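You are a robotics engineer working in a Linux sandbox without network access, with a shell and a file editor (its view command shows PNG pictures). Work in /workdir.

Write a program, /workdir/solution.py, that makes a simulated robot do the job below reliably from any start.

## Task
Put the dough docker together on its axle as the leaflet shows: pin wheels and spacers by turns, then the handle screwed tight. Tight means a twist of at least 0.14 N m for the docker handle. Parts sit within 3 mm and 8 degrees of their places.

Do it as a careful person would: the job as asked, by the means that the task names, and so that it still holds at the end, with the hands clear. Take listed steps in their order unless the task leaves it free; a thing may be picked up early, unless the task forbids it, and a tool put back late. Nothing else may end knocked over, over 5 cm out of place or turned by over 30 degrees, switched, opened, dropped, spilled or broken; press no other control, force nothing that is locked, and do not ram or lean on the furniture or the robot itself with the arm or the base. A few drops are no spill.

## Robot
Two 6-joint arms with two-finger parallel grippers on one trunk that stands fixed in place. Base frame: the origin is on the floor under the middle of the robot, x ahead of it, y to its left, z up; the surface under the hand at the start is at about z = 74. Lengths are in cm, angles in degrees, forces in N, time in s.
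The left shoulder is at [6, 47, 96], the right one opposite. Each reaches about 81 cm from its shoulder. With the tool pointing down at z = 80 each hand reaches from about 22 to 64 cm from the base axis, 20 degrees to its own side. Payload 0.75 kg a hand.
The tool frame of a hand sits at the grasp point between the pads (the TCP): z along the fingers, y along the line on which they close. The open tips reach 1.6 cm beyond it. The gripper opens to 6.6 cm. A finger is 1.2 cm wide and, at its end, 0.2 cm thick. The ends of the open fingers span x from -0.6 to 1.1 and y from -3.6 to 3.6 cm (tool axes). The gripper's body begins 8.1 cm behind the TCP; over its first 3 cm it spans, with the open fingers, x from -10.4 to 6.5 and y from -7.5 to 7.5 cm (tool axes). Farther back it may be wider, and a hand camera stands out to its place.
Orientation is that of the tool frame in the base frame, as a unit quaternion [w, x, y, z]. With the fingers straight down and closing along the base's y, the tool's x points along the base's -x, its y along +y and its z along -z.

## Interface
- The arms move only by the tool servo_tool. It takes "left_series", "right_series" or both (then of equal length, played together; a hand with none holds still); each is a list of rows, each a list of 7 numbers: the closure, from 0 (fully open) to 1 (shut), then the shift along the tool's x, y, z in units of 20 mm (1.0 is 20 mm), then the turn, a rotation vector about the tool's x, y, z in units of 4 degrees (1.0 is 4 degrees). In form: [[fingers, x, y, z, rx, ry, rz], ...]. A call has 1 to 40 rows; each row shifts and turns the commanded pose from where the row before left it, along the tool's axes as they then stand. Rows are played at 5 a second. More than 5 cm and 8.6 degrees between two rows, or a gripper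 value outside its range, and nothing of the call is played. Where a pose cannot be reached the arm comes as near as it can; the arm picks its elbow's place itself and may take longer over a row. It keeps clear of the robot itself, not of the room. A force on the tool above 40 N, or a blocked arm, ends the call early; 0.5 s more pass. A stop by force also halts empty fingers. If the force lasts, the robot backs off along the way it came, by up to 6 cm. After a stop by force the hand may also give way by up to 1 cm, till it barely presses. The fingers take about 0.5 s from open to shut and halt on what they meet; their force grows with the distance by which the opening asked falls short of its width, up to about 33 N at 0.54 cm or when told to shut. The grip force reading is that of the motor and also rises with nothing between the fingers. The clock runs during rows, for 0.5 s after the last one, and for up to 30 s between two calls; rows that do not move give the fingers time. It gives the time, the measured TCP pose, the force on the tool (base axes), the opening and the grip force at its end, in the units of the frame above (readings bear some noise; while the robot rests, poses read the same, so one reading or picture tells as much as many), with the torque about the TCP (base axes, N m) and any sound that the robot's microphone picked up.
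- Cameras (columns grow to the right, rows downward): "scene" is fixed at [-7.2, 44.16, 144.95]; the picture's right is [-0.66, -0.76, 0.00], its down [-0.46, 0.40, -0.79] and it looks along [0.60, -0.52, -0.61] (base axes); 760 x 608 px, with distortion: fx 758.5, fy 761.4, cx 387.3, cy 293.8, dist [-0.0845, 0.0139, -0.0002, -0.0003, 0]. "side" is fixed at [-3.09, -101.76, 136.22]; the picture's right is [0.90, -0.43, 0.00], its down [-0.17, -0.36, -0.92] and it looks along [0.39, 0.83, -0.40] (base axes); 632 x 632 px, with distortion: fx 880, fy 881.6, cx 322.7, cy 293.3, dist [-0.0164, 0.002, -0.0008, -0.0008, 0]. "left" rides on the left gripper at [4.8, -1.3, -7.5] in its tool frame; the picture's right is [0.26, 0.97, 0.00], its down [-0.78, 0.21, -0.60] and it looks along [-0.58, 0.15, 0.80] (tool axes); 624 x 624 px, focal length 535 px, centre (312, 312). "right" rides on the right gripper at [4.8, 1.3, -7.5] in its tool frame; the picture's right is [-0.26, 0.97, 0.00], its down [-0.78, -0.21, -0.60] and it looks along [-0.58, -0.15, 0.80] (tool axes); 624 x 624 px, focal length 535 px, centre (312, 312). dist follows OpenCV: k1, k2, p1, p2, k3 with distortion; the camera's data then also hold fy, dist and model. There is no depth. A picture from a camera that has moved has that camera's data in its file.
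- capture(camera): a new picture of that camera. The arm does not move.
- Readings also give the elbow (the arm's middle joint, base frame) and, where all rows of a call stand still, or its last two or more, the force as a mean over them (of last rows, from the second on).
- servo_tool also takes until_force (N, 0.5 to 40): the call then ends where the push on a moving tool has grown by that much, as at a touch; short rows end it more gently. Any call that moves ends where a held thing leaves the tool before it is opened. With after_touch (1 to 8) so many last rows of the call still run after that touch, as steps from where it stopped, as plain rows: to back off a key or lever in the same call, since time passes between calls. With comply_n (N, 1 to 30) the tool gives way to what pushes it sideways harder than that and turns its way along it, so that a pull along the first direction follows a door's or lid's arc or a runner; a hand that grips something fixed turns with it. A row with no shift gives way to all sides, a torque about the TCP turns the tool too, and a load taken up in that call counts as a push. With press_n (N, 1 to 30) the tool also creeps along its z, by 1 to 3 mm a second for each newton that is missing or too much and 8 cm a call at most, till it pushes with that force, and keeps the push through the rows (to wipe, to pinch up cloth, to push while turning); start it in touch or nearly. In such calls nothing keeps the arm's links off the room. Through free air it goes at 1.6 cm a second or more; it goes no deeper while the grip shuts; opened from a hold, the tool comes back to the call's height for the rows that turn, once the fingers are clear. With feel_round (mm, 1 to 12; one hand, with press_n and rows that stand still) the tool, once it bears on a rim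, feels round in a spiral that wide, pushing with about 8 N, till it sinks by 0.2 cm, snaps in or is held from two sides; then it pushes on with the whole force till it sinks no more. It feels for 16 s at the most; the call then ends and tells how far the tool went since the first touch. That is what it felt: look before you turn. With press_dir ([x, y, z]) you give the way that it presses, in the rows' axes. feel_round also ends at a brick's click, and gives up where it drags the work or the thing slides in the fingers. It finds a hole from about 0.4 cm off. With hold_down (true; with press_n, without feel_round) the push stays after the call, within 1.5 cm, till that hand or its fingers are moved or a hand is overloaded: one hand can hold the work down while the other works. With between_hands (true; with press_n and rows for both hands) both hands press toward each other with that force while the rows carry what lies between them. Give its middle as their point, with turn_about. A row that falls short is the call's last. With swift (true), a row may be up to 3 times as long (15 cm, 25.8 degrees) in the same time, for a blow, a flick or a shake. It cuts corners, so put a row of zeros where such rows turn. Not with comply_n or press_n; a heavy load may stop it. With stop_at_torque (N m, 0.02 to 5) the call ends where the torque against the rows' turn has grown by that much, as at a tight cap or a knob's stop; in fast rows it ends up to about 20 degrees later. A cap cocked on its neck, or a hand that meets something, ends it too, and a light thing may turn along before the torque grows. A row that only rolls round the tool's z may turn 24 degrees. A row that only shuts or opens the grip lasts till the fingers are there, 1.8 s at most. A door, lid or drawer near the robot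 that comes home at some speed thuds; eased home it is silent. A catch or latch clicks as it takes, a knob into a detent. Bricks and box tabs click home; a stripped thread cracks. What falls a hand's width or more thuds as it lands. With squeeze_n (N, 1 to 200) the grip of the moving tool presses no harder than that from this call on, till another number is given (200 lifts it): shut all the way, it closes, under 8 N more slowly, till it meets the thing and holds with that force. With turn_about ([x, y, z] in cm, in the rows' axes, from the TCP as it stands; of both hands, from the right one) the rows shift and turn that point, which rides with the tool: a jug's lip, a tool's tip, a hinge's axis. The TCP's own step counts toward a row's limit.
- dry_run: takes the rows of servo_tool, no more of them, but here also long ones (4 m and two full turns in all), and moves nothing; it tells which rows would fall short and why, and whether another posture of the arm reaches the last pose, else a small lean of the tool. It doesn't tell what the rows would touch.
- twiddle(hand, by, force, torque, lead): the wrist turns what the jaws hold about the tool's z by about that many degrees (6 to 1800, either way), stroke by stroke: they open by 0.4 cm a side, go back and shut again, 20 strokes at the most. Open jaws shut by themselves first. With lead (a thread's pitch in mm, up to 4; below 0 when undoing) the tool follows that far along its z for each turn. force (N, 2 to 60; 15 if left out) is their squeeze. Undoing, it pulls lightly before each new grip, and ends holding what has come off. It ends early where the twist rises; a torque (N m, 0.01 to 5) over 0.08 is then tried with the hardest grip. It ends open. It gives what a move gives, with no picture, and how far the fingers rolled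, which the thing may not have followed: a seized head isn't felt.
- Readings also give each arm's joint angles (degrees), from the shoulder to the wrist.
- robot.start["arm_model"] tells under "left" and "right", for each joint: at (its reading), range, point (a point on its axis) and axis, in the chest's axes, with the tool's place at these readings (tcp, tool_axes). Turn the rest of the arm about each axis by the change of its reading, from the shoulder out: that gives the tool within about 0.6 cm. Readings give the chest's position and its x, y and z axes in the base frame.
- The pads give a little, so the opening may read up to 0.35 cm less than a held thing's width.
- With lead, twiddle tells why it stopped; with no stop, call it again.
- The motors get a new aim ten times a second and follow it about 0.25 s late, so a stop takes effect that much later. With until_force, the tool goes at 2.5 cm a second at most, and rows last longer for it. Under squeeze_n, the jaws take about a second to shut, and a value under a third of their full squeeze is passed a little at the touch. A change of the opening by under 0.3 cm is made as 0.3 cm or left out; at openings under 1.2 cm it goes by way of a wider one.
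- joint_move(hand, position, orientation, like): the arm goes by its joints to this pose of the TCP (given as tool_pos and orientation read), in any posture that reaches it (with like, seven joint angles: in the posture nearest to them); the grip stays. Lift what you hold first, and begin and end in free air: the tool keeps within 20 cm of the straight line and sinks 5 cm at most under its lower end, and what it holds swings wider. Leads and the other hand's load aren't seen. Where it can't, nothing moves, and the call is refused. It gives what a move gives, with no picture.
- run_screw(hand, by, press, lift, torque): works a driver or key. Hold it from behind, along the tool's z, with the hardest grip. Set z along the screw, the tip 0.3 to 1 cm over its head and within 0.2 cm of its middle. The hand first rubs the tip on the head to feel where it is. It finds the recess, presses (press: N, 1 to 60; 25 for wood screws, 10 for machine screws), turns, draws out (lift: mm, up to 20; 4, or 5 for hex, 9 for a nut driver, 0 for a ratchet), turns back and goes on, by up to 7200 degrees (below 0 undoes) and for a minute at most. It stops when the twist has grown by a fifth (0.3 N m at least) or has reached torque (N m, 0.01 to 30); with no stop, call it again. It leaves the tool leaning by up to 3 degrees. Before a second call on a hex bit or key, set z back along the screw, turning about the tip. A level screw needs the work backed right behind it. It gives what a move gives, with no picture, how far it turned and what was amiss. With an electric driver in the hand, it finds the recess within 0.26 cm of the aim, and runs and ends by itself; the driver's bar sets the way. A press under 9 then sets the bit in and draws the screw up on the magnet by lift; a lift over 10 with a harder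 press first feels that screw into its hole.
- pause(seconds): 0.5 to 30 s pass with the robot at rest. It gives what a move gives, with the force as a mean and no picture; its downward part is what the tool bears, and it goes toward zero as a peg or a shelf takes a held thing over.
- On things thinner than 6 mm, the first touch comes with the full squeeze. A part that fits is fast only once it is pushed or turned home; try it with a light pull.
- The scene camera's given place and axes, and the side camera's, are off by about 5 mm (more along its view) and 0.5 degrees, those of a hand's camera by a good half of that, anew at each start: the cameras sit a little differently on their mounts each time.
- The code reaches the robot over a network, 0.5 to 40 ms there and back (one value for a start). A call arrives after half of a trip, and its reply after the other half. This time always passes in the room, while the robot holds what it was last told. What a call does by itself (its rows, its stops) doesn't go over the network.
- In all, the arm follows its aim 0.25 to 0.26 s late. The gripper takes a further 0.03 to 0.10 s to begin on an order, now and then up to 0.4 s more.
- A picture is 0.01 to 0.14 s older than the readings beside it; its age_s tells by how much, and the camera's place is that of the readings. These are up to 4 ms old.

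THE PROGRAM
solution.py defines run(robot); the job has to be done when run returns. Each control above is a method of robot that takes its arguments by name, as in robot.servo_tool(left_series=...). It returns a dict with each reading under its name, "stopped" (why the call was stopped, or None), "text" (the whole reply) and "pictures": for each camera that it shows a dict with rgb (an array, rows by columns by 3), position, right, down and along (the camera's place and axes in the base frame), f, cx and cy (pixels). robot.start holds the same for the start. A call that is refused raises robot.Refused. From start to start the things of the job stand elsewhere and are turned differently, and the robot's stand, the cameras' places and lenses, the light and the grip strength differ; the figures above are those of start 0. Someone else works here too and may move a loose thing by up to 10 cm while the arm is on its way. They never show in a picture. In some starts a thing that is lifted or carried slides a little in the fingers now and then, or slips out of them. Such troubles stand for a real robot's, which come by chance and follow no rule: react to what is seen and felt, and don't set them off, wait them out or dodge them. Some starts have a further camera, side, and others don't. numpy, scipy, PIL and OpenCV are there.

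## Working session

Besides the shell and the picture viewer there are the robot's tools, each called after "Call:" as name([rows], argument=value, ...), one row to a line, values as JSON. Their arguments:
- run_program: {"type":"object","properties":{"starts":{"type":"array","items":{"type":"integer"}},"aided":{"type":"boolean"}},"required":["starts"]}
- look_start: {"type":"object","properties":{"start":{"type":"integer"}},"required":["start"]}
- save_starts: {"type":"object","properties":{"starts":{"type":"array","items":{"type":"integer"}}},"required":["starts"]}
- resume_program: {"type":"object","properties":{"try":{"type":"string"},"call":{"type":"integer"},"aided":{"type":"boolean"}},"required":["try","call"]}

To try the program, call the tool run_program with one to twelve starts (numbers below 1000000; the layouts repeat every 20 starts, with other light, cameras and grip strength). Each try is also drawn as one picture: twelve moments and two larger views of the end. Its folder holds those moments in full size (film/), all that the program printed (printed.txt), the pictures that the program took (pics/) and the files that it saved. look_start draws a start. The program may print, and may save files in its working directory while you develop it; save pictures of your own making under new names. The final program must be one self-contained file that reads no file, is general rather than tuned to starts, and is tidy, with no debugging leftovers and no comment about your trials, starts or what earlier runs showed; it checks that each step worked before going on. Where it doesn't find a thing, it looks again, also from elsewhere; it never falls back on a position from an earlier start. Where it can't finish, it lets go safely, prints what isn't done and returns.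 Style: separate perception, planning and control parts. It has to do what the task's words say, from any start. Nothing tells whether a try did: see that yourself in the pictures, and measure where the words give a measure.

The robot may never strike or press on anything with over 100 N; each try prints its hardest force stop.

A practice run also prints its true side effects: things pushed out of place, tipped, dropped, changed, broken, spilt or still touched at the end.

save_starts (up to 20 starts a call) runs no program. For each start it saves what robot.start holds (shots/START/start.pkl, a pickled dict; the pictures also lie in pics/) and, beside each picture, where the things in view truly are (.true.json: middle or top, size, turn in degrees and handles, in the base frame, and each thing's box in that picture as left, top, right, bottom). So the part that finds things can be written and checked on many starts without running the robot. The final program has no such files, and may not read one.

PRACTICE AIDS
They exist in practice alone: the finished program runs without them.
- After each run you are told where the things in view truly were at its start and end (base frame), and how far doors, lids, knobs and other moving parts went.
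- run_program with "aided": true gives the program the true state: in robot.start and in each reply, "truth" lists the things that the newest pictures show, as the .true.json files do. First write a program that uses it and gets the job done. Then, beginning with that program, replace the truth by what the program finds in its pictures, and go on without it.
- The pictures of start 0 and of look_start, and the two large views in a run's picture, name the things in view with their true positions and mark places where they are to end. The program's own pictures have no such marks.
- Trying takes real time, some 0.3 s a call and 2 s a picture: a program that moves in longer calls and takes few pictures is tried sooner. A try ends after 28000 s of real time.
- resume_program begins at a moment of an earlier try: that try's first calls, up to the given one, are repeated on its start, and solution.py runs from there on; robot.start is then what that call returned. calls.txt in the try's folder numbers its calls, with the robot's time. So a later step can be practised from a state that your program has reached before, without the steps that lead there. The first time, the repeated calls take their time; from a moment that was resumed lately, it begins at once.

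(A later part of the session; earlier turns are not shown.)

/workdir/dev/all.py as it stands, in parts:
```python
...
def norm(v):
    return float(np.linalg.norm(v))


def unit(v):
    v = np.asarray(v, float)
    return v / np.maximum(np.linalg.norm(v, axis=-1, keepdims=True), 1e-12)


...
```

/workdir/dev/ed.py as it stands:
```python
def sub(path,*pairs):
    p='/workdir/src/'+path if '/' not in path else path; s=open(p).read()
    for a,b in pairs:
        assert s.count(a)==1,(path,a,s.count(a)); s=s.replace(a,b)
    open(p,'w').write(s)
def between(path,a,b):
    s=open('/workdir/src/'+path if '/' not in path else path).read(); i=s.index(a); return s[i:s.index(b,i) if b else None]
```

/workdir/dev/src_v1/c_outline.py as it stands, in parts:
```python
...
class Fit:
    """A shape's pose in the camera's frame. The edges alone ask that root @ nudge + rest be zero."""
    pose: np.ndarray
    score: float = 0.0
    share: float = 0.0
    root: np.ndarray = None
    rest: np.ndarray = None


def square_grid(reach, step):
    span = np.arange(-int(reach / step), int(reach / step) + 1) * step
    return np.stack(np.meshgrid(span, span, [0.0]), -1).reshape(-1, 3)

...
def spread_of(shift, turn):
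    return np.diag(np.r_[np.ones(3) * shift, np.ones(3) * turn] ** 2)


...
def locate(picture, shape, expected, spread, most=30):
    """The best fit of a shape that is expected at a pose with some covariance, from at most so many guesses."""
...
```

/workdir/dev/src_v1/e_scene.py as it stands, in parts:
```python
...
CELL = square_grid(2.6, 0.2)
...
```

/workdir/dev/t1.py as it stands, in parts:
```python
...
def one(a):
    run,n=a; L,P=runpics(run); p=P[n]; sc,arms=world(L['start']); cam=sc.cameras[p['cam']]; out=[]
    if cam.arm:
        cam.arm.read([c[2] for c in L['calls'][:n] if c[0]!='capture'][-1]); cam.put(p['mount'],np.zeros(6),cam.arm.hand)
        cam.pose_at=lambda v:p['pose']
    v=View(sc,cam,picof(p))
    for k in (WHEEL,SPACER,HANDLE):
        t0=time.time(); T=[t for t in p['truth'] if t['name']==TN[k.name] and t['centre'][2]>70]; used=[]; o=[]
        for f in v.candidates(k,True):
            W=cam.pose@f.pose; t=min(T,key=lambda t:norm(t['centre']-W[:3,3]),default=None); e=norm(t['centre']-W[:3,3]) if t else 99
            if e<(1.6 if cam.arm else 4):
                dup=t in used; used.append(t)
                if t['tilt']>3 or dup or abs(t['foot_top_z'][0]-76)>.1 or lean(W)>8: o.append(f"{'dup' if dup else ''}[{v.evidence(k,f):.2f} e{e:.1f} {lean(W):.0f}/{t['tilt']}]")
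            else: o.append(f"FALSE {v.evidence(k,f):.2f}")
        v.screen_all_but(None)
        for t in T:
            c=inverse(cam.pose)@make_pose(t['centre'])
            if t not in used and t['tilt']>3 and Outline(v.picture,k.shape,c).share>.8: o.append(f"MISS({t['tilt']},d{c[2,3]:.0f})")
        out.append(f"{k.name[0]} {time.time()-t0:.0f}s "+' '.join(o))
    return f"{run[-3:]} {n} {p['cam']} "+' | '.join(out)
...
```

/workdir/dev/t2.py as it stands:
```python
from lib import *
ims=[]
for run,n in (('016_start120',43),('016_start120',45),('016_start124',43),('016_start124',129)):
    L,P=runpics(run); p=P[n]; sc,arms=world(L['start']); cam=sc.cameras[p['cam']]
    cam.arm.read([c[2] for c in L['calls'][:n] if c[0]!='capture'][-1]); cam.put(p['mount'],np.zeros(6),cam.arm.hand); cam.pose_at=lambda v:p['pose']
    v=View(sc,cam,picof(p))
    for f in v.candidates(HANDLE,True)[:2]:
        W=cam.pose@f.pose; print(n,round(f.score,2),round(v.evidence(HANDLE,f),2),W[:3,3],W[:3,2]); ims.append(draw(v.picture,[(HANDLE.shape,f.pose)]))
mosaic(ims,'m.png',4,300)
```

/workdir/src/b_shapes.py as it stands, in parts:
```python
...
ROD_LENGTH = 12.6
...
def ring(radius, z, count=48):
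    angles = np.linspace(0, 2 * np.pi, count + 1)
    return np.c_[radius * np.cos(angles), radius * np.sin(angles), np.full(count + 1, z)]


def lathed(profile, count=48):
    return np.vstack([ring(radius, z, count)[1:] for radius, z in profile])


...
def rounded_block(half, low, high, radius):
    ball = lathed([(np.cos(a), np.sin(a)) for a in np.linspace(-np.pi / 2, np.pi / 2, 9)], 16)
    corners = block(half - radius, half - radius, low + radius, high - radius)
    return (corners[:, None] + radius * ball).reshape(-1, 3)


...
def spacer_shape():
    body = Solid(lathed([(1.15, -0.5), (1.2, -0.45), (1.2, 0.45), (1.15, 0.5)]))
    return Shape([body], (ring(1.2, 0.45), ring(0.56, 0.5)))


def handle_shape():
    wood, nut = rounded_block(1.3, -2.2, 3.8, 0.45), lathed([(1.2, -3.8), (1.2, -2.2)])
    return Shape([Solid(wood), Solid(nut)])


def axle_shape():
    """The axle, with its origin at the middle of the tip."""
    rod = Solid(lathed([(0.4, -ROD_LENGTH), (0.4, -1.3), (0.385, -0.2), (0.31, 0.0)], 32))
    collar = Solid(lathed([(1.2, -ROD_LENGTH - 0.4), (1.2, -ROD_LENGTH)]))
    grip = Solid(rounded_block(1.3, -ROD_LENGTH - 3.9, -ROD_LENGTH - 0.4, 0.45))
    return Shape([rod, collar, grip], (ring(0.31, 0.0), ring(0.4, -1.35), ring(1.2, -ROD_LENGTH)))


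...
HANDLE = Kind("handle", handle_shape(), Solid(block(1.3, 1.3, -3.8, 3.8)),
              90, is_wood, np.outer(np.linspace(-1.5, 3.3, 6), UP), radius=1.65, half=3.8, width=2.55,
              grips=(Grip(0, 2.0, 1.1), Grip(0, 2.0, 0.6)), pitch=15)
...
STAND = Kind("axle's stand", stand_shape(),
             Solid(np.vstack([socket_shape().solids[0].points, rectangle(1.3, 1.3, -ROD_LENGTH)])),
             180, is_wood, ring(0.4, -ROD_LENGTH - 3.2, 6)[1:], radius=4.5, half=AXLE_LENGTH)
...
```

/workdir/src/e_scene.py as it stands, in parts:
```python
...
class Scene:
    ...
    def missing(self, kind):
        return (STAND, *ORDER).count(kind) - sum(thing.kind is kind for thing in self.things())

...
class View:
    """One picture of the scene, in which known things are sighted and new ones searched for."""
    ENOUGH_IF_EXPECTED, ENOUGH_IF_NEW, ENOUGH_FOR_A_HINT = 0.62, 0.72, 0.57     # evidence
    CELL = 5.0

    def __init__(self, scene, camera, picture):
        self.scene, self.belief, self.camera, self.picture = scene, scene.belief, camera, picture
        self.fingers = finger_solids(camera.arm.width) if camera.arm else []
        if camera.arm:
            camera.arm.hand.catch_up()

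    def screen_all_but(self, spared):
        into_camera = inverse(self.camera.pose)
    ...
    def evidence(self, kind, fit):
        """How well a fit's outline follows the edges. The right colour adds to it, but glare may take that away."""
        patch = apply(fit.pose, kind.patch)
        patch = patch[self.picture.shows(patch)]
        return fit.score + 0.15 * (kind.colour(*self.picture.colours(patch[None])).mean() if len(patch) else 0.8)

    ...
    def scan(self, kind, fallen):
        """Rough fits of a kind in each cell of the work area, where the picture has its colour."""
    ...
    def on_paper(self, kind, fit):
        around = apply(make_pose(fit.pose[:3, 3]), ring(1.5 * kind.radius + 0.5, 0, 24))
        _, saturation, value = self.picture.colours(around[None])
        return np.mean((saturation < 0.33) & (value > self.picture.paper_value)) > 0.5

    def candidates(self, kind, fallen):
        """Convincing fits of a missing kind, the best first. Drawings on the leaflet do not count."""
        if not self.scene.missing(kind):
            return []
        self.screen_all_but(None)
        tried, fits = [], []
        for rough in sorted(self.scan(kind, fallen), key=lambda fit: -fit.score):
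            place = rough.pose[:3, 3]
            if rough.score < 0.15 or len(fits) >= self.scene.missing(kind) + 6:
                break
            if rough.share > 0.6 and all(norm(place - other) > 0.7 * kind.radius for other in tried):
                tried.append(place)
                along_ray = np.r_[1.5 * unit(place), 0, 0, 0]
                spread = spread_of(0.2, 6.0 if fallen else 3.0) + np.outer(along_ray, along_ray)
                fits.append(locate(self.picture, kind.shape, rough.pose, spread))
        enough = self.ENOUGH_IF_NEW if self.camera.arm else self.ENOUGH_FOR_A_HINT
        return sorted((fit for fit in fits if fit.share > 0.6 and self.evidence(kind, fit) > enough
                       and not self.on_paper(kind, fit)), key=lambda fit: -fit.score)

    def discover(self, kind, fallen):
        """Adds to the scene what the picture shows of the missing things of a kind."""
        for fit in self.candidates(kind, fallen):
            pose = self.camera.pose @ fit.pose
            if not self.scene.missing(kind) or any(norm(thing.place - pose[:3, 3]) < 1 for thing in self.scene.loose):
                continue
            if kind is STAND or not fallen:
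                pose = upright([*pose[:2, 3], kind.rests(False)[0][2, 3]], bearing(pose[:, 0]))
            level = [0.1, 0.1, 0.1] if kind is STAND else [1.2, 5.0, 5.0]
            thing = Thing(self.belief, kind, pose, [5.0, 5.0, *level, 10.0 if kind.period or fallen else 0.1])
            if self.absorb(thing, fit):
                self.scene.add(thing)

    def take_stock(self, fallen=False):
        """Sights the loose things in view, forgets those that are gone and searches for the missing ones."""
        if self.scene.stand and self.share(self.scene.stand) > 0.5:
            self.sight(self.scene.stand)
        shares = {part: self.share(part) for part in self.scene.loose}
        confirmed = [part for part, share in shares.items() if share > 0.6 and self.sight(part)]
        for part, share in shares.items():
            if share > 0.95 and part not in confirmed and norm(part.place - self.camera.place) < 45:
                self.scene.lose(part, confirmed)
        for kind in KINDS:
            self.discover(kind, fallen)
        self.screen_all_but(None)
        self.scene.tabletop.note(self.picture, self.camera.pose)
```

```bash
cd /workdir/dev && export OMP_NUM_THREADS=1 OPENBLAS_NUM_THREADS=1; python3 - <<'E'
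from ed import *
sub('b_shapes.py',("rounded_block(1.3, -2.2, 3.8, 0.45), lathed([(1.2, -3.8), (1.2, -2.2)])","rounded_block(1.3, -2.0, 3.8, 0.5), lathed([(1.2, -3.8), (1.2, -2.0)])"),
("-ROD_LENGTH - 0.4, 0.45)","-ROD_LENGTH - 0.4, 0.5)"),("(ring(1.2, 0.45), ring(0.56, 0.5)))","(ring(1.2, 0.45), ring(0.56, 0.5), ring(0.56, -0.5)))"),("np.linspace(-1.5, 3.3, 6)","np.linspace(-1.4, 3.2, 6)"))
S='e_scene.py'
sub(S,("    CELL = 5.0\n","    RANGE = 50      # within which a hand's camera is trusted to tell that a thing is there or gone\n    CELL = 5.0\n"),
(between(S,'        tried, fits = [], []','            if kind is STAND or not fallen'),'''        tried, fits = [], []
        for rough in sorted(self.scan(kind, fallen), key=Fit.rank):
            if rough.score < 0.15 or len(fits) >= self.scene.missing(kind) + 6:
                break
            place_and_axis = np.r_[rough.pose[:3, 3] / kind.radius, rough.pose[:3, 2]]
            if rough.share > 0.6 and all(norm(place_and_axis - other) > 0.9 for other in tried):
                tried.append(place_and_axis)
                along_ray = np.r_[1.5 * unit(rough.pose[:3, 3]), 0, 0, 0]
                spread = spread_of(0.2, 6.0 if fallen else 3.0) + np.outer(along_ray, along_ray)
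                fits.append(locate(self.picture, kind.shape, rough.pose, spread, 90 if fallen else 30))
        enough = self.ENOUGH_IF_NEW if self.camera.arm else self.ENOUGH_FOR_A_HINT
        return sorted((fit for fit in fits if fit.share > (0.9 if fallen and kind is HANDLE else 0.6)
                       and self.evidence(kind, fit) > enough and not self.on_paper(kind, fit)), key=Fit.rank)

    def discover(self, kind, fallen):
        """Adds to the scene what the picture shows of the missing things of a kind."""
        for fit in self.candidates(kind, fallen):
            pose = self.camera.pose @ fit.pose
            known = any(norm(part.place - pose[:3, 3]) < 1.2 for part in self.scene.loose if part.kind is kind)
            if known or not self.scene.missing(kind) or norm(fit.pose[:3, 3]) > self.RANGE:
                continue
'''),("self.camera.place) < 45","self.camera.place) < self.RANGE"))
sub('c_outline.py',("    rest: np.ndarray = None\n",'''    rest: np.ndarray = None

    def rank(self):
        """Sorts the best fit first; the hidden part of an outline counts as a poor match."""
        return -self.score * self.share - 0.3 * (1 - self.share)
'''))
E
sed -i "s/e<(1.6 if cam.arm else 4)/e<(1.3+f.pose[2,3]**2\/1500 if cam.arm else 4)/; s/for k in (WHEEL,SPACER,HANDLE)/for k in (SPACER,HANDLE)/" t1.py; python3 t1.py | cut -c1-230; python3 t2.py
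```

```text
120 25 right s 0s [0.99 e0.4 92/90] | h 2s 
120 43 right s 1s  | h 4s [1.11 e0.4 90/90] FALSE 0.94
120 45 right s 0s  | h 4s [1.13 e0.3 91/90] FALSE 0.93
120 140 left s 1s [1.06 e0.8 1/0] [1.06 e0.4 95/90] [1.02 e0.3 2/0] dup[0.96 e2.3 32/90] dup[0.84 e0.8 98/90] dup[0.81 e1.7 110/0] dup[0.80 e0.8 81/0] dup[0.75 e1.5 108/0] | h 6s [1.10 e0.3 89/90] FALSE 0.78
120 142 left s 1s [1.03 e0.2 95/90] [1.02 e0.1 2/0] dup[0.88 e0.4 32/90] dup[0.86 e0.6 31/90] dup[0.74 e0.8 85/90] | h 5s 
120 41 scene s 1s [0.92 e1.4 94/90] dup[0.83 e1.4 25/90] dup[0.81 e1.4 93/90] dup[0.72 e2.9 89/0] dup[0.68 e2.7 91/0] dup[0.69 e1.3 23/90] dup[0.65 e3.3 93/0] | h 7s [1.05 e1.2 89/90] FALSE 0.78 dup[0.76 e1.3 92/90] dup[0.75 e2.7 
120 148 side s 0s [0.98 e0.5 1/0] [0.81 e0.6 89/90] dup[0.76 e0.9 91/0] dup[0.68 e0.4 90/0] dup[0.68 e0.6 91/0] dup[0.62 e1.2 93/0] dup[0.60 e0.5 91/90] | h 7s [0.86 e0.4 89/90] dup[0.74 e1.4 85/90] dup[0.70 e2.2 88/90] FALSE 0.69
124 43 right s 1s [1.06 e1.5 18/0] FALSE 0.78 | h 4s [0.93 e1.8 87/90] dup[0.76 e1.4 91/90]
124 45 right s 1s dup[0.88 e0.3 108/0] | h 3s [1.05 e0.5 89/90]
124 111 left s 1s [1.08 e0.4 2/0] dup[0.89 e2.0 30/0] dup[0.88 e0.8 99/0] dup[0.76 e2.1 82/0] dup[0.73 e1.6 92/0] | h 6s [0.74 e0.6 90/90]
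124 113 left s 1s [1.09 e0.4 2/0] [0.89 e0.5 26/0] dup[0.87 e2.8 25/0] FALSE 0.87 dup[0.85 e1.9 1/0] dup[0.76 e2.7 24/0] dup[0.73 e0.7 26/0] | h 6s [0.90 e0.7 90/90] dup[0.76 e1.5 91/90]
124 129 right s 1s [1.04 e0.7 91/90] [1.02 e1.6 22/0] [1.00 e1.9 20/0] dup[0.76 e0.6 107/0] | h 3s [0.78 e0.6 90/90]
124 131 right s 1s [1.07 e0.6 91/90] dup[0.92 e0.3 98/0] dup[0.89 e0.2 89/0] dup[0.80 e0.8 29/90] dup[0.75 e0.5 80/0] | h 4s 
124 127 scene s 1s [0.97 e1.4 91/90] dup[0.82 e1.6 93/0] dup[0.76 e1.9 88/0] dup[0.76 e1.2 21/90] dup[0.72 e0.8 21/90] | h 8s [0.97 e1.2 91/90] dup[0.74 e1.7 89/90] FALSE 0.66 FALSE 0.63 FALSE 0.59 FALSE 0.60
137 147 right s 0s  | h 4s 
137 149 right s 0s  | h 3s 
137 145 scene s 1s [0.96 e2.5 2/180] dup[0.84 e2.7 91/0] dup[0.83 e2.8 86/180] dup[0.83 e3.3 89/0] dup[0.82 e2.9 90/0] dup[0.65 e3.1 93/0] dup[0.61 e2.7 92/180] | h 7s [0.66 e2.4 89/90] FALSE 0.59 dup[0.58 e2.9 87/90] FALSE 0.57 F
43 0.96 1.11 [42.68 -8.29 75.06] [-0.74  0.68  0.  ]
43 0.79 0.94 [41.3  -7.04 75.08] [ 0.71 -0.7   0.08]
45 0.98 1.13 [42.65 -8.52 75.15] [-0.73  0.68 -0.02]
45 0.78 0.93 [41.2  -7.46 75.4 ] [ 0.74 -0.67  0.  ]
43 0.78 0.93 [ 48.08 -26.2   74.95] [-0.74 -0.67  0.05]
43 0.61 0.76 [ 46.12 -27.55  76.13] [ 0.75  0.66 -0.02]
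129 0.63 0.78 [ 47.16 -26.24  76.91] [-0.73 -0.68  0.  ]
```

```bash
cd /workdir && ls && wc -l src/*.py && cat dev/mk.sh
```

```text
__pycache__
dev
pics
runs
shots
solution.py
src
start0
  156 src/a_geometry.py
  213 src/b_shapes.py
  217 src/c_outline.py
  132 src/d_belief.py
  289 src/e_scene.py
  267 src/f_planning.py
  182 src/g_control.py
  370 src/h_job.py
 1826 total
cd /workdir; if [ "$1" = final ]; then cat src/*.py > solution.py; else cat src/*.py dev/harness.py ${1:+dev/$1.py} > solution.py; fi; python3 -m py_compile solution.py
```

```bash
cd /workdir && cat src/a_*.py src/b_*.py src/c_*.py
```

```text
"""Assembles the dough docker: five pin wheels and four spacers by turns, then the handle.

The file has five parts: geometry, perception (outline fitting and a filter that learns the arms'
errors), planning (grasp choice and paths), control (arm and gripper motion) and the job itself.
Lengths are in cm and angles in degrees; poses are 4 x 4 matrices.
"""
import collections
import functools
import itertools
from dataclasses import dataclass

import cv2
import numpy as np
from scipy import ndimage
from scipy.spatial import ConvexHull
from scipy.spatial.distance import cdist

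# ======================================================================================
# Geometry
# ======================================================================================

UP = np.array([0.0, 0.0, 1.0])
DEG = np.pi / 180
HANDS = ("left", "right")


def norm(v):
    return float(np.linalg.norm(v))


def unit(v):
    v = np.asarray(v, float)
    return v / np.maximum(np.linalg.norm(v, axis=-1, keepdims=True), 1e-12)


def wrap(angle, period=360.0):
    return (angle + period / 2) % period - period / 2


def rotation(vector):
    return cv2.Rodrigues(np.asarray(vector, float) * DEG)[0]


def rotation_vector(matrix):
    matrix = matrix[:3, :3]
    skew = (matrix - matrix.T)[[2, 0, 1], [1, 2, 0]] / 2
    if np.trace(matrix) > 0:
        return unit(skew) * np.arctan2(norm(skew), (np.trace(matrix) - 1) / 2) / DEG
    return cv2.Rodrigues(np.ascontiguousarray(matrix))[0].ravel() / DEG


def nearest_rotation(matrix):
    u, _, vt = np.linalg.svd(matrix)
    return u @ vt


def quaternion_axes(quaternion):
    w, *axis = quaternion
    return rotation(unit(axis) * 2 * np.arctan2(norm(axis), w) / DEG)


def turn_between(a, b):
    """The shortest rotation vector that takes direction a to direction b."""
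    axis = np.cross(a, b)
    return unit(axis) * np.arctan2(norm(axis), np.dot(a, b)) / DEG


def make_pose(position=(0, 0, 0), axes=np.eye(3)):
    pose = np.eye(4)
    pose[:3, :3], pose[:3, 3] = axes, position
    return pose


def upright(position, yaw=0.0):
    return make_pose(position, rotation(UP * yaw))


def inverse(pose):
    return make_pose(-pose[:3, :3].T @ pose[:3, 3], pose[:3, :3].T)


def apply(pose, points):
    return np.asarray(points, float) @ pose[:3, :3].T + pose[:3, 3]


def nudged(pose, shift=(0, 0, 0), turn=(0, 0, 0)):
    """The pose shifted, and turned about its own origin, along the axes of its parent frame."""
    return make_pose(pose[:3, 3] + shift, rotation(turn) @ pose[:3, :3])


def difference(a, b):
    """The shift and turn (six numbers) that nudge pose b to pose a."""
    return np.r_[a[:3, 3] - b[:3, 3], rotation_vector(a[:3, :3] @ b[:3, :3].T)]


def bearing(vector):
    return float(np.arctan2(vector[1], vector[0]) / DEG)


def lean(pose):
    return norm(turn_between(pose[:3, 2], UP))


def jacobian(function, size, step=1e-3):
    base = function(np.zeros(size))
    return base, np.array([function(d) - base for d in np.eye(size) * step]).T / step


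class Chain:
    """Forward and inverse kinematics of one arm, in the terms of its own readings."""

    def __init__(self, model, chest):
        self.used = [i for i, axis in enumerate(model["axis"]) if norm(axis) > 0.5]
        self.zero = np.array(model["at"])[self.used]
        self.limits = np.array(model["range"])[self.used]
        self.points = apply(chest, model["point"])[self.used]
        self.axes = unit(np.array(model["axis"])[self.used] @ chest[:3, :3].T)
        self.tool = chest @ make_pose(model["tcp"], nearest_rotation(np.array(model["tool_axes"]).T))
        self.shoulder = self.points[1]
        self.wrist = apply(inverse(self.tool), self.points[4])
        self.stretch = norm(self.points[2] - self.shoulder) + norm(self.points[4] - self.points[2])

    def frames(self, joints):
        """The tool's pose, and a point on each joint's axis with the axis' direction."""
        axes, origin = np.eye(3), np.zeros(3)
        points, directions = [], []
        for point, axis, angle in zip(self.points, self.axes, joints - self.zero):
            points.append(axes @ point + origin)
            directions.append(axes @ axis)
            axes = axes @ rotation(axis * angle)
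            origin = points[-1] - axes @ point
        return make_pose(origin, axes) @ self.tool, np.array(points), np.array(directions)

    def forward(self, joints):
        return self.frames(joints)[0]

    def slope(self, joints):
        """The tool's pose, and the shift and turn that a degree of each joint gives it."""
        tool, points, directions = self.frames(joints)
        return tool, np.vstack([np.cross(directions, tool[:3, 3] - points).T * DEG, directions.T])

    def solve(self, pose, seed):
        """Joint angles near the seed that reach the pose, or None."""
        if norm(apply(pose, self.wrist) - self.shoulder) > self.stretch:
            return None
        joints = np.array(seed, float)
        for _ in range(30):
            tool, slope = self.slope(joints)
            error = difference(pose, tool)
            if np.abs(error).max() < 1e-3:
                return joints
            step = np.linalg.solve(slope.T @ slope + 1e-6 * np.eye(6), slope.T @ error)
            joints += step * min(1.0, 20 / np.abs(step).max())
        return None


# ======================================================================================
# Perception: shapes
# ======================================================================================

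TABLE_HEIGHT = 74.0
BOARD_HEIGHT = TABLE_HEIGHT + 1.2
COLLAR_RISE = 0.8       # a peg's collar holds its part so far above the board
ROD_LENGTH = 12.6
AXLE_LENGTH = 21.0      # from the table, as it stands in its socket
HANDLE_CAUGHT = 2.9     # the handle's middle above the axle's tip where the thread begins,
HANDLE_HOME = 2.4       # and where it ends
THREAD_PITCH = 0.125
OPENING = 6.6           # of a gripper, at its widest
PAD_MIDDLE = 0.255      # along the tool's x
TIP_REACH = 1.6         # along the tool's z
FLIP = np.diag([1.0, -1.0, -1.0, 1.0])


class Solid:
    """A convex body, given by points on its surface."""

    def __init__(self, points):
        hull = ConvexHull(points)
        self.points = hull.points[hull.vertices]
        self.planes = np.unique(hull.equations.round(5), axis=0)

    def silhouette(self, eye):
        """The closed line round the body as seen from the eye, running clockwise in a picture."""
        rays = self.points - eye
        along = unit(unit(rays).mean(axis=0))
        right = unit(np.cross(np.eye(3)[np.argmin(np.abs(along))], along))
        flat = rays @ np.c_[right, np.cross(along, right)] / np.maximum(rays @ along, 0.1)[:, None]
        order = cv2.convexHull((1000 * flat).astype(np.float32), returnPoints=False).ravel()
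        return self.points[np.r_[order, order[0]]]

    def hides(self, points, eye, margin):
        """Which of the points lie in or behind the body, grown by the margin."""
        at_point = points @ self.planes[:, :3].T + self.planes[:, 3] - margin
        at_eye = self.planes[:, :3] @ eye + self.planes[:, 3] - margin
        crossing = at_point / (at_point - at_eye + 1e-12)
        enter = np.where(at_point > 0, np.where(at_eye > 0, 2.0, crossing), 0.0).max(axis=1)
        leave = np.where((at_point <= 0) & (at_eye > 0), crossing, 1.0).min(axis=1)
        return enter < leave


@dataclass
class Shape:
    """Convex bodies whose silhouettes show in a picture, and further sharp lines on them."""
    solids: list
    creases: tuple = ()


def ring(radius, z, count=48):
    angles = np.linspace(0, 2 * np.pi, count + 1)
    return np.c_[radius * np.cos(angles), radius * np.sin(angles), np.full(count + 1, z)]


def lathed(profile, count=48):
    return np.vstack([ring(radius, z, count)[1:] for radius, z in profile])


def rectangle(half_x, half_y, z):
    return np.array([[1, 1, 1], [-1, 1, 1], [-1, -1, 1], [1, -1, 1], [1, 1, 1]]) * [half_x, half_y, z]


def block(half_x, half_y, low, high):
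    return np.vstack([rectangle(half_x, half_y, low), rectangle(half_x, half_y, high)])


def rounded_block(half, low, high, radius):
    ball = lathed([(np.cos(a), np.sin(a)) for a in np.linspace(-np.pi / 2, np.pi / 2, 9)], 16)
    corners = block(half - radius, half - radius, low + radius, high - radius)
    return (corners[:, None] + radius * ball).reshape(-1, 3)


def wheel_shape():
    pin = lathed([(0.35, 1.55), (0.18, 2.72), (0.11, 2.8)], 12) @ rotation([0, 90, 0]).T
    pins = [Solid(pin @ rotation(UP * yaw).T) for yaw in range(0, 360, 30)]
    hub = Solid(lathed([(1.55, -0.7), (1.6, -0.65), (1.6, 0.65), (1.55, 0.7)]))
    return Shape([hub] + pins, (ring(1.6, 0.65), ring(0.54, 0.7)))


def spacer_shape():
    body = Solid(lathed([(1.15, -0.5), (1.2, -0.45), (1.2, 0.45), (1.15, 0.5)]))
    return Shape([body], (ring(1.2, 0.45), ring(0.56, 0.5), ring(0.56, -0.5)))


def handle_shape():
    wood, nut = rounded_block(1.3, -2.0, 3.8, 0.5), lathed([(1.2, -3.8), (1.2, -2.0)])
    return Shape([Solid(wood), Solid(nut)])


def axle_shape():
    """The axle, with its origin at the middle of the tip."""
    rod = Solid(lathed([(0.4, -ROD_LENGTH), (0.4, -1.3), (0.385, -0.2), (0.31, 0.0)], 32))
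    collar = Solid(lathed([(1.2, -ROD_LENGTH - 0.4), (1.2, -ROD_LENGTH)]))
    grip = Solid(rounded_block(1.3, -ROD_LENGTH - 3.9, -ROD_LENGTH - 0.4, 0.5))
    return Shape([rod, collar, grip], (ring(0.31, 0.0), ring(0.4, -1.35), ring(1.2, -ROD_LENGTH)))


def socket_shape():
    """The axle's stand, with its origin where the axle's tip is."""
    plate, socket, tabs = (top - AXLE_LENGTH for top in (0.55, 4.85, 0.4))
    solids = block(2.57, 2.57, plate, socket), block(3.95, 3.95, -AXLE_LENGTH, plate), block(1.12, 6.15, -AXLE_LENGTH, tabs)
    return Shape([Solid(points) for points in solids], (rectangle(3.95, 3.95, plate), rectangle(2.57, 2.57, socket)))


def stand_shape():
    socket, axle = socket_shape(), axle_shape()
    return Shape(socket.solids + axle.solids, socket.creases + axle.creases)


def finger_corners(side, width, back):
    """A finger's cross-section so far behind its end, in the tool's axes: two inner, two outer corners."""
    inner, outer = width / 2 + 0.096 * back, width / 2 + 0.231 + 0.416 * back
    return np.array([[PAD_MIDDLE + sign * (0.493 + spread * back), side * y, TIP_REACH - back]
                     for y, spread in ((inner, 0.351), (outer, 0.208)) for sign in (1, -1)])


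def fingertips(width):
    return np.vstack([finger_corners(side, width, 0) for side in (-1, 1)])


def finger_solids(width):
    return [Solid(np.vstack([finger_corners(side, width, back) for back in (0, 7.5)])) for side in (-1, 1)]


def finger_edges(width):
    """The edges of the fingers that stand out against the background in the hand's own camera."""
    lines = []
    for side in (-1, 1):
        end, root = finger_corners(side, width, 0), finger_corners(side, width, 3.5)
        lines += [np.array(line) for line in (end[:2], (end[1], root[1]), (end[2], root[2]))]
    return Shape([], tuple(lines))


def is_white(hue, saturation, value):
    return (saturation < 0.33) & (value > 110)


def is_red(hue, saturation, value):
    return (np.abs(wrap(hue - 3)) < 15) & (saturation > 0.28) & (value > 25)


def is_wood(hue, saturation, value):
    return (np.abs(hue - 32) < 13) & (saturation > 0.35) & (value > 40)


def is_table(hue, saturation, value):
    return (saturation < 0.3) & (value < 140)


@dataclass(frozen=True)
class Grip:
    """A way to hold a part: the turn and the height of the line between the pads, and the tips' reach beyond it."""
    turn: float
    height: float
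    depth: float


@dataclass(eq=False)
class Kind:
    name: str
    shape: Shape
    bulk: Solid         # a plain body for what it hides
    period: float       # the least turn that leaves it looking the same; 0 for a round thing
    colour: object      # tells whether hue, saturation and value are those of its patch
    patch: np.ndarray
    radius: float = 0.0  # of the cylinder that encloses it
    half: float = 0.0   # from its origin down to its foot
    width: float = 0.0  # between the shut fingers
    grips: tuple = ()   # the best one first
    pitch: float = 0.0  # the best angle between its axis and the fingers

    @property
    def opening(self):
        """Of the fingers as they come at it."""
        return min(self.width + 2.0, OPENING)

    @property
    def faces(self):
        """The turns that bring a side up which may be its top."""
        return (np.eye(4),) if self is HANDLE else (np.eye(4), FLIP)

    def rests(self, fallen):
        """The poses in which it is looked for, over the room's origin; once fallen, it may lean or lie on its side."""
        ground = TABLE_HEIGHT if self is STAND else BOARD_HEIGHT
        poses = [upright(UP * (ground + self.half), yaw) for yaw in np.arange(0, self.period or 1, 10)]
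        if fallen and self in (WHEEL, SPACER):
            poses += [nudged(pose, turn=turn) for pose in poses for turn in ring(24, 0, 6)[1:]]
        if fallen and self in (SPACER, HANDLE):
            poses += [make_pose(UP * (ground + 0.5), rotation(UP * way) @ rotation([0, 90, 0]))
                      for way in range(0, 360 // len(self.faces), 10)]
        return poses


WHEEL = Kind("pin wheel", wheel_shape(), Solid(lathed([(1.6, -0.7), (2.8, -0.1), (2.8, 0.1), (1.6, 0.7)], 12)),
             30, is_white, ring(1.1, 0.7, 6)[1:], radius=2.8, half=0.7, width=5.45,
             grips=(Grip(15, 0, 1.1), Grip(0, 0, 0.7), Grip(0, 0, 0.35)), pitch=30)
SPACER = Kind("spacer", spacer_shape(), Solid(lathed([(1.2, -0.5), (1.2, 0.5)], 16)),
              0, is_red, ring(0.85, 0.3, 6)[1:], radius=1.2, half=0.5, width=2.35,
              grips=(Grip(0, 0, 0.7), Grip(0, 0.2, 0.3)), pitch=25)
HANDLE = Kind("handle", handle_shape(), Solid(block(1.3, 1.3, -3.8, 3.8)),
              90, is_wood, np.outer(np.linspace(-1.4, 3.2, 6), UP), radius=1.65, half=3.8, width=2.55,
              grips=(Grip(0, 2.0, 1.1), Grip(0, 2.0, 0.6)), pitch=15)
AXLE = Kind("axle", axle_shape(), Solid(lathed([(0.42, -ROD_LENGTH), (0.42, 0)], 8)), 0, is_wood, np.zeros((0, 3)))
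STAND = Kind("axle's stand", stand_shape(),
             Solid(np.vstack([socket_shape().solids[0].points, rectangle(1.3, 1.3, -ROD_LENGTH)])),
             180, is_wood, ring(0.4, -ROD_LENGTH - 3.2, 6)[1:], radius=4.5, half=AXLE_LENGTH)
KINDS = (STAND, WHEEL, SPACER, HANDLE)
ORDER = (WHEEL, SPACER) * 4 + (WHEEL, HANDLE)


# ======================================================================================
# Perception: fitting shapes to the edges in a picture
# ======================================================================================


def sample(image, pixels):
    pixels = np.asarray(pixels, np.float32)
    return cv2.remap(image, pixels[..., 0], pixels[..., 1], cv2.INTER_LINEAR)


class Picture:
    """A picture with its lens and the edges in it."""

    def __init__(self, rgb, focal, centre, radial, screens):
        self.rgb, self.focal, self.centre, self.radial = rgb, focal, centre, radial
        self.screens = screens      # (solid, pose in the camera's frame) of what may stand in the way
        self.size = np.array(rgb.shape[1::-1])
        self.smooth = cv2.GaussianBlur(rgb, (0, 0), 0.9)
        gx = cv2.Sobel(self.smooth, cv2.CV_32F, 1, 0, scale=1 / 8)
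        gy = cv2.Sobel(self.smooth, cv2.CV_32F, 0, 1, scale=1 / 8)
        self.tensor = np.dstack([(gx * gx).mean(2), (gx * gy).mean(2), (gy * gy).mean(2)])
        xx, xy, yy = self.tensor.transpose(2, 0, 1)
        self.grain = float(np.sqrt(np.median(xx + yy))) + 0.3
        around = cv2.GaussianBlur(xx + yy, (0, 0), 2.0)
        self.directions = np.dstack([xx - yy, 2 * xy]) / (0.6 * (xx + yy + around) + 4 * self.grain ** 2)[..., None]

    @classmethod
    def of(cls, data):
        return cls(np.asarray(data["rgb"], np.float32), np.array([data["f"], data.get("fy", data["f"])]),
                   np.array([data["cx"], data["cy"]]) - 0.5, np.array(data.get("dist", (0, 0)), float)[:2], [])

    def halved(self):
        return Picture(cv2.resize(self.rgb, None, fx=0.5, fy=0.5, interpolation=cv2.INTER_AREA),
                       self.focal / 2, (self.centre - 0.5) / 2, self.radial, self.screens)

    def coarse(self, depth):
        """The picture, shrunk till it has at most 18 pixels to the cm at this depth."""
        return self if self.focal[0] / max(depth, 7.5) < 18 else self.halved.coarse(depth)

    def colours(self, points):
        """Hue, saturation and value where some rows of points (camera frame) fall."""
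        return cv2.cvtColor(sample(self.smooth, self.project(points)), cv2.COLOR_RGB2HSV).transpose(2, 0, 1)

    def paper_value(self):
        """A brightness between that of the table and that of paper."""
        _, saturation, value = cv2.cvtColor(self.smooth[::4, ::4], cv2.COLOR_RGB2HSV).transpose(2, 0, 1)
        return max(125.0, 1.5 * np.percentile(np.append(value[saturation < 0.33], 0), 40))

    def project(self, points):
        flat = points[..., :2] / np.maximum(points[..., 2:], 0.5)
        r2 = np.minimum((flat ** 2).sum(-1, keepdims=True), 1.5)
        return flat * (1 + self.radial[0] * r2 + self.radial[1] * r2 ** 2) * self.focal + self.centre

    def contains(self, pixels, border=3):
        return ((pixels >= border) & (pixels <= self.size - 1 - border)).all(axis=-1)

    def shows(self, points):
        """Which points (camera frame) are within the picture and behind none of its screens."""
        seen = self.contains(self.project(points)) & (points[:, 2] > 1)
        for solid, pose in self.screens:
            back = inverse(pose)
            seen[seen] = ~solid.hides(apply(back, points[seen]), back[:3, 3], 0.06)
        return seen


class Outline:
    """Points along the lines of a shape that a picture would show at a pose in the camera's frame."""

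    def __init__(self, picture, shape, pose, count=500):
        self.picture = picture
        eye = inverse(pose)[:3, 3]
        lines = [solid.silhouette(eye) for solid in shape.solids] + list(shape.creases)
        starts = np.vstack([line[:-1] for line in lines])
        steps = np.vstack([np.diff(line, axis=0) for line in lines])
        line_of = np.concatenate([np.full(len(line) - 1, i) for i, line in enumerate(lines)])
        lengths = np.linalg.norm(unit(starts + steps - eye) - unit(starts - eye), axis=1) * picture.focal[0] + 1e-9
        ends = np.cumsum(lengths)
        for spacing in (ends[-1] / count, ends[-1] / count / 5):
            marks = np.arange(0.5, ends[-1], max(2.0, spacing))
            piece = np.searchsorted(ends, marks)
            points = starts[piece] + steps[piece] * (1 - (ends[piece] - marks) / lengths[piece])[:, None]
            seen = np.ones(len(points), bool)
            for solid in shape.solids:
                seen[seen] = ~solid.hides(points[seen], eye, -0.015)
            own = seen.sum()
            seen[seen] = picture.shows(apply(pose, points[seen]))
            if spacing < 2 or seen.sum() > own / 3:
                break
        self.share = seen.sum() / max(own, 1)
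        self.points, self.tangents = points[seen], unit(steps[piece][seen])
        self.outer = line_of[piece][seen] < len(shape.solids)
        self.scant = len(self.points) < 12

    def pixels(self, pose):
        """Where the points fall, and the lines' normals there (outward on silhouettes)."""
        at = self.picture.project(apply(pose, self.points))
        along = unit(self.picture.project(apply(pose, self.points + 0.01 * self.tangents)) - at)
        return at, np.c_[along[:, 1], -along[:, 0]]

    def agreement(self, pose, shifts=np.zeros((1, 3))):
        """For each small shift of the pose and each point, how well an edge there runs along the line."""
        at, normals = self.pixels(pose)
        flow = self.picture.project(apply(pose, self.points) + 0.1 * np.eye(3)[:, None]) - at
        found = sample(self.picture.directions, at + np.tensordot(shifts / 0.1, flow, 1))
        doubled = np.c_[normals[:, 0] ** 2 - normals[:, 1] ** 2, 2 * normals[:, 0] * normals[:, 1]]
        return np.einsum("spk,pk->sp", found, doubled.astype(np.float32))

    def edges(self, pose, reach):
        """The likeliest edge on each point's normal: its place, the normal and a weight."""
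        at, normals = self.pixels(pose)
        offsets = np.arange(-reach - 0.5, reach + 0.6, 0.5)
        xx, xy, yy = sample(self.picture.tensor, at[:, None] + normals[:, None] * offsets[:, None]).transpose(2, 0, 1)
        nx, ny = normals[:, :1], normals[:, 1:]
        across = np.maximum(xx * nx * nx + 2 * xy * nx * ny + yy * ny * ny, 1e-6)
        strength = ndimage.gaussian_filter1d(np.sqrt(across), 0.8, axis=1)
        quality = (across / (xx + yy + 1e-6)) ** 3 * strength / (strength + 5 * self.picture.grain)
        peaks = (strength[:, 1:-1] > strength[:, :-2]) & (strength[:, 1:-1] >= strength[:, 2:])
        merit = peaks * (quality * np.exp(-(offsets / reach) ** 2))[:, 1:-1]
        rows, best = np.arange(len(at)), merit.argmax(axis=1) + 1
        before, peak, after = (strength[rows, best + k] for k in (-1, 0, 1))
        fine = np.clip(0.25 * (after - before) / np.maximum(2 * peak - before - after, 1e-6), -0.25, 0.25)
        return at + normals * (offsets[best] + fine)[:, None], normals, quality[rows, best] * (merit.max(axis=1) > 0)


@dataclass
class Fit:
    """A shape's pose in the camera's frame. The edges alone ask that root @ nudge + rest be zero."""
    pose: np.ndarray
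    score: float = 0.0
    share: float = 0.0
    root: np.ndarray = None
    rest: np.ndarray = None

    def rank(self):
        """Sorts the best fit first; the hidden part of an outline counts as a poor match."""
        return -self.score * self.share - 0.3 * (1 - self.share)


def square_grid(reach, step):
    span = np.arange(-int(reach / step), int(reach / step) + 1) * step
    return np.stack(np.meshgrid(span, span, [0.0]), -1).reshape(-1, 3)


def slide(picture, shape, pose, shifts):
    """The best of some shifts of a shape from a pose."""
    outline = Outline(picture, shape, pose, 160)
    if outline.scant or not len(shifts):
        return Fit(pose)
    scores = outline.agreement(pose, shifts).mean(axis=1)
    return Fit(nudged(pose, shifts[scores.argmax()]), float(scores.max()), outline.share)


def refine(picture, shape, pose, expected, spread, reaches):
    """Draws a shape's outline onto the nearest edges; the pose is held to the expected one by its covariance."""
    stiffness = np.zeros((7, 7))
    stiffness[:6, :6], stiffness[6, 6] = np.linalg.inv(spread), 1 / 0.3 ** 2
    for reach in reaches:
        outline = Outline(picture, shape, pose)
        if outline.scant:
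            return Fit(pose)
        edges, normals, quality = outline.edges(pose, reach)
        swell = 0.0     # silhouettes may seem some tenths of a pixel too fat or too thin
        for _ in range(4):
            def gaps(d):
                return ((picture.project(apply(nudged(pose, d[:3], d[3:]), outline.points)) - edges) * normals).sum(1)
            gap, slope = jacobian(gaps, 6)
            slope = np.c_[slope, outline.outer]
            weight = quality / (1 + ((gap + swell * outline.outer) / (0.3 * reach)) ** 2) ** 2 / (0.5 * reach) ** 2
            hessian, gradient = slope.T @ (slope * weight[:, None]), slope.T @ (weight * gap)
            step = -np.linalg.solve(hessian + stiffness, gradient + stiffness @ np.r_[difference(pose, expected), 0])
            pose, swell = nudged(pose, step[:3], step[3:6]), step[6]
    gradient += hessian[:, :6] @ step[:6]
    coupling = hessian[:6, 6] / (hessian[6, 6] + stiffness[6, 6])
    root = np.linalg.cholesky(hessian[:6, :6] - np.outer(coupling, hessian[6, :6]) + 1e-6 * np.eye(6)).T
    rest = np.linalg.solve(root.T, gradient[:6] - coupling * gradient[6])
    return Fit(pose, float(outline.agreement(pose).mean()), outline.share, root, rest)


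def spread_of(shift, turn):
    return np.diag(np.r_[np.ones(3) * shift, np.ones(3) * turn] ** 2)


def guesses(outline, pose, spread, most):
    """Poses that span the likely changes of an outline's form, and sideways shifts that span the rest."""
    at, normals = outline.pixels(pose)
    flow = jacobian(lambda d: outline.pixels(nudged(pose, d[:3], d[3:]))[0].ravel(), 6)[1]
    root = np.linalg.cholesky(spread)
    drift = np.linalg.lstsq(flow[:, :2], flow @ root, rcond=None)[0]
    warp = np.einsum("pk,pkd->pd", normals, (flow @ root - flow[:, :2] @ drift).reshape(-1, 2, 6))
    _, sizes, ways = np.linalg.svd(warp / np.sqrt(len(at)), full_matrices=False)
    for spacing in 1.4 * 1.15 ** np.arange(30):
        steps = np.maximum(spacing / (sizes[:4] + 1e-6), 0.35)
        grid = np.array(list(itertools.product(*(np.arange(-(2.8 // step), 2.8 // step + 1) * step for step in steps))))
        grid = grid[np.linalg.norm(grid, axis=1) < 2.9]
        if len(grid) <= most:
            break
    pixel = np.sqrt(len(at)) / norm(flow[:, 0])
    shifts = square_grid(min(3 * np.linalg.norm(drift, 2) + 3 * pixel, 60 * pixel), 1.5 * pixel)
    root[:2] -= drift
    return [nudged(pose, d[:3], d[3:]) for d in grid @ ways[:4] @ root.T], shifts


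def locate(picture, shape, expected, spread, most=30):
    """The best fit of a shape that is expected at a pose with some covariance, from at most so many guesses."""
    outline = Outline(picture.coarse(expected[2, 3]), shape, expected, 160)
    if outline.scant:
        return Fit(expected)
    poses, shifts = guesses(outline, expected, spread, most)
    fits = [slide(outline.picture, shape, pose, shifts) for pose in poses]
    for level, count, reaches in ((outline.picture, 3 + most // 30, (4, 2.5)), (picture, 2, (6, 4, 2.5, 2))):
        best = sorted(fits, key=lambda fit: -fit.score)[:count]
        fits = [refine(level, shape, fit.pose, expected, 2 * spread, reaches) for fit in best]
    return max(fits, key=lambda fit: fit.score)
```

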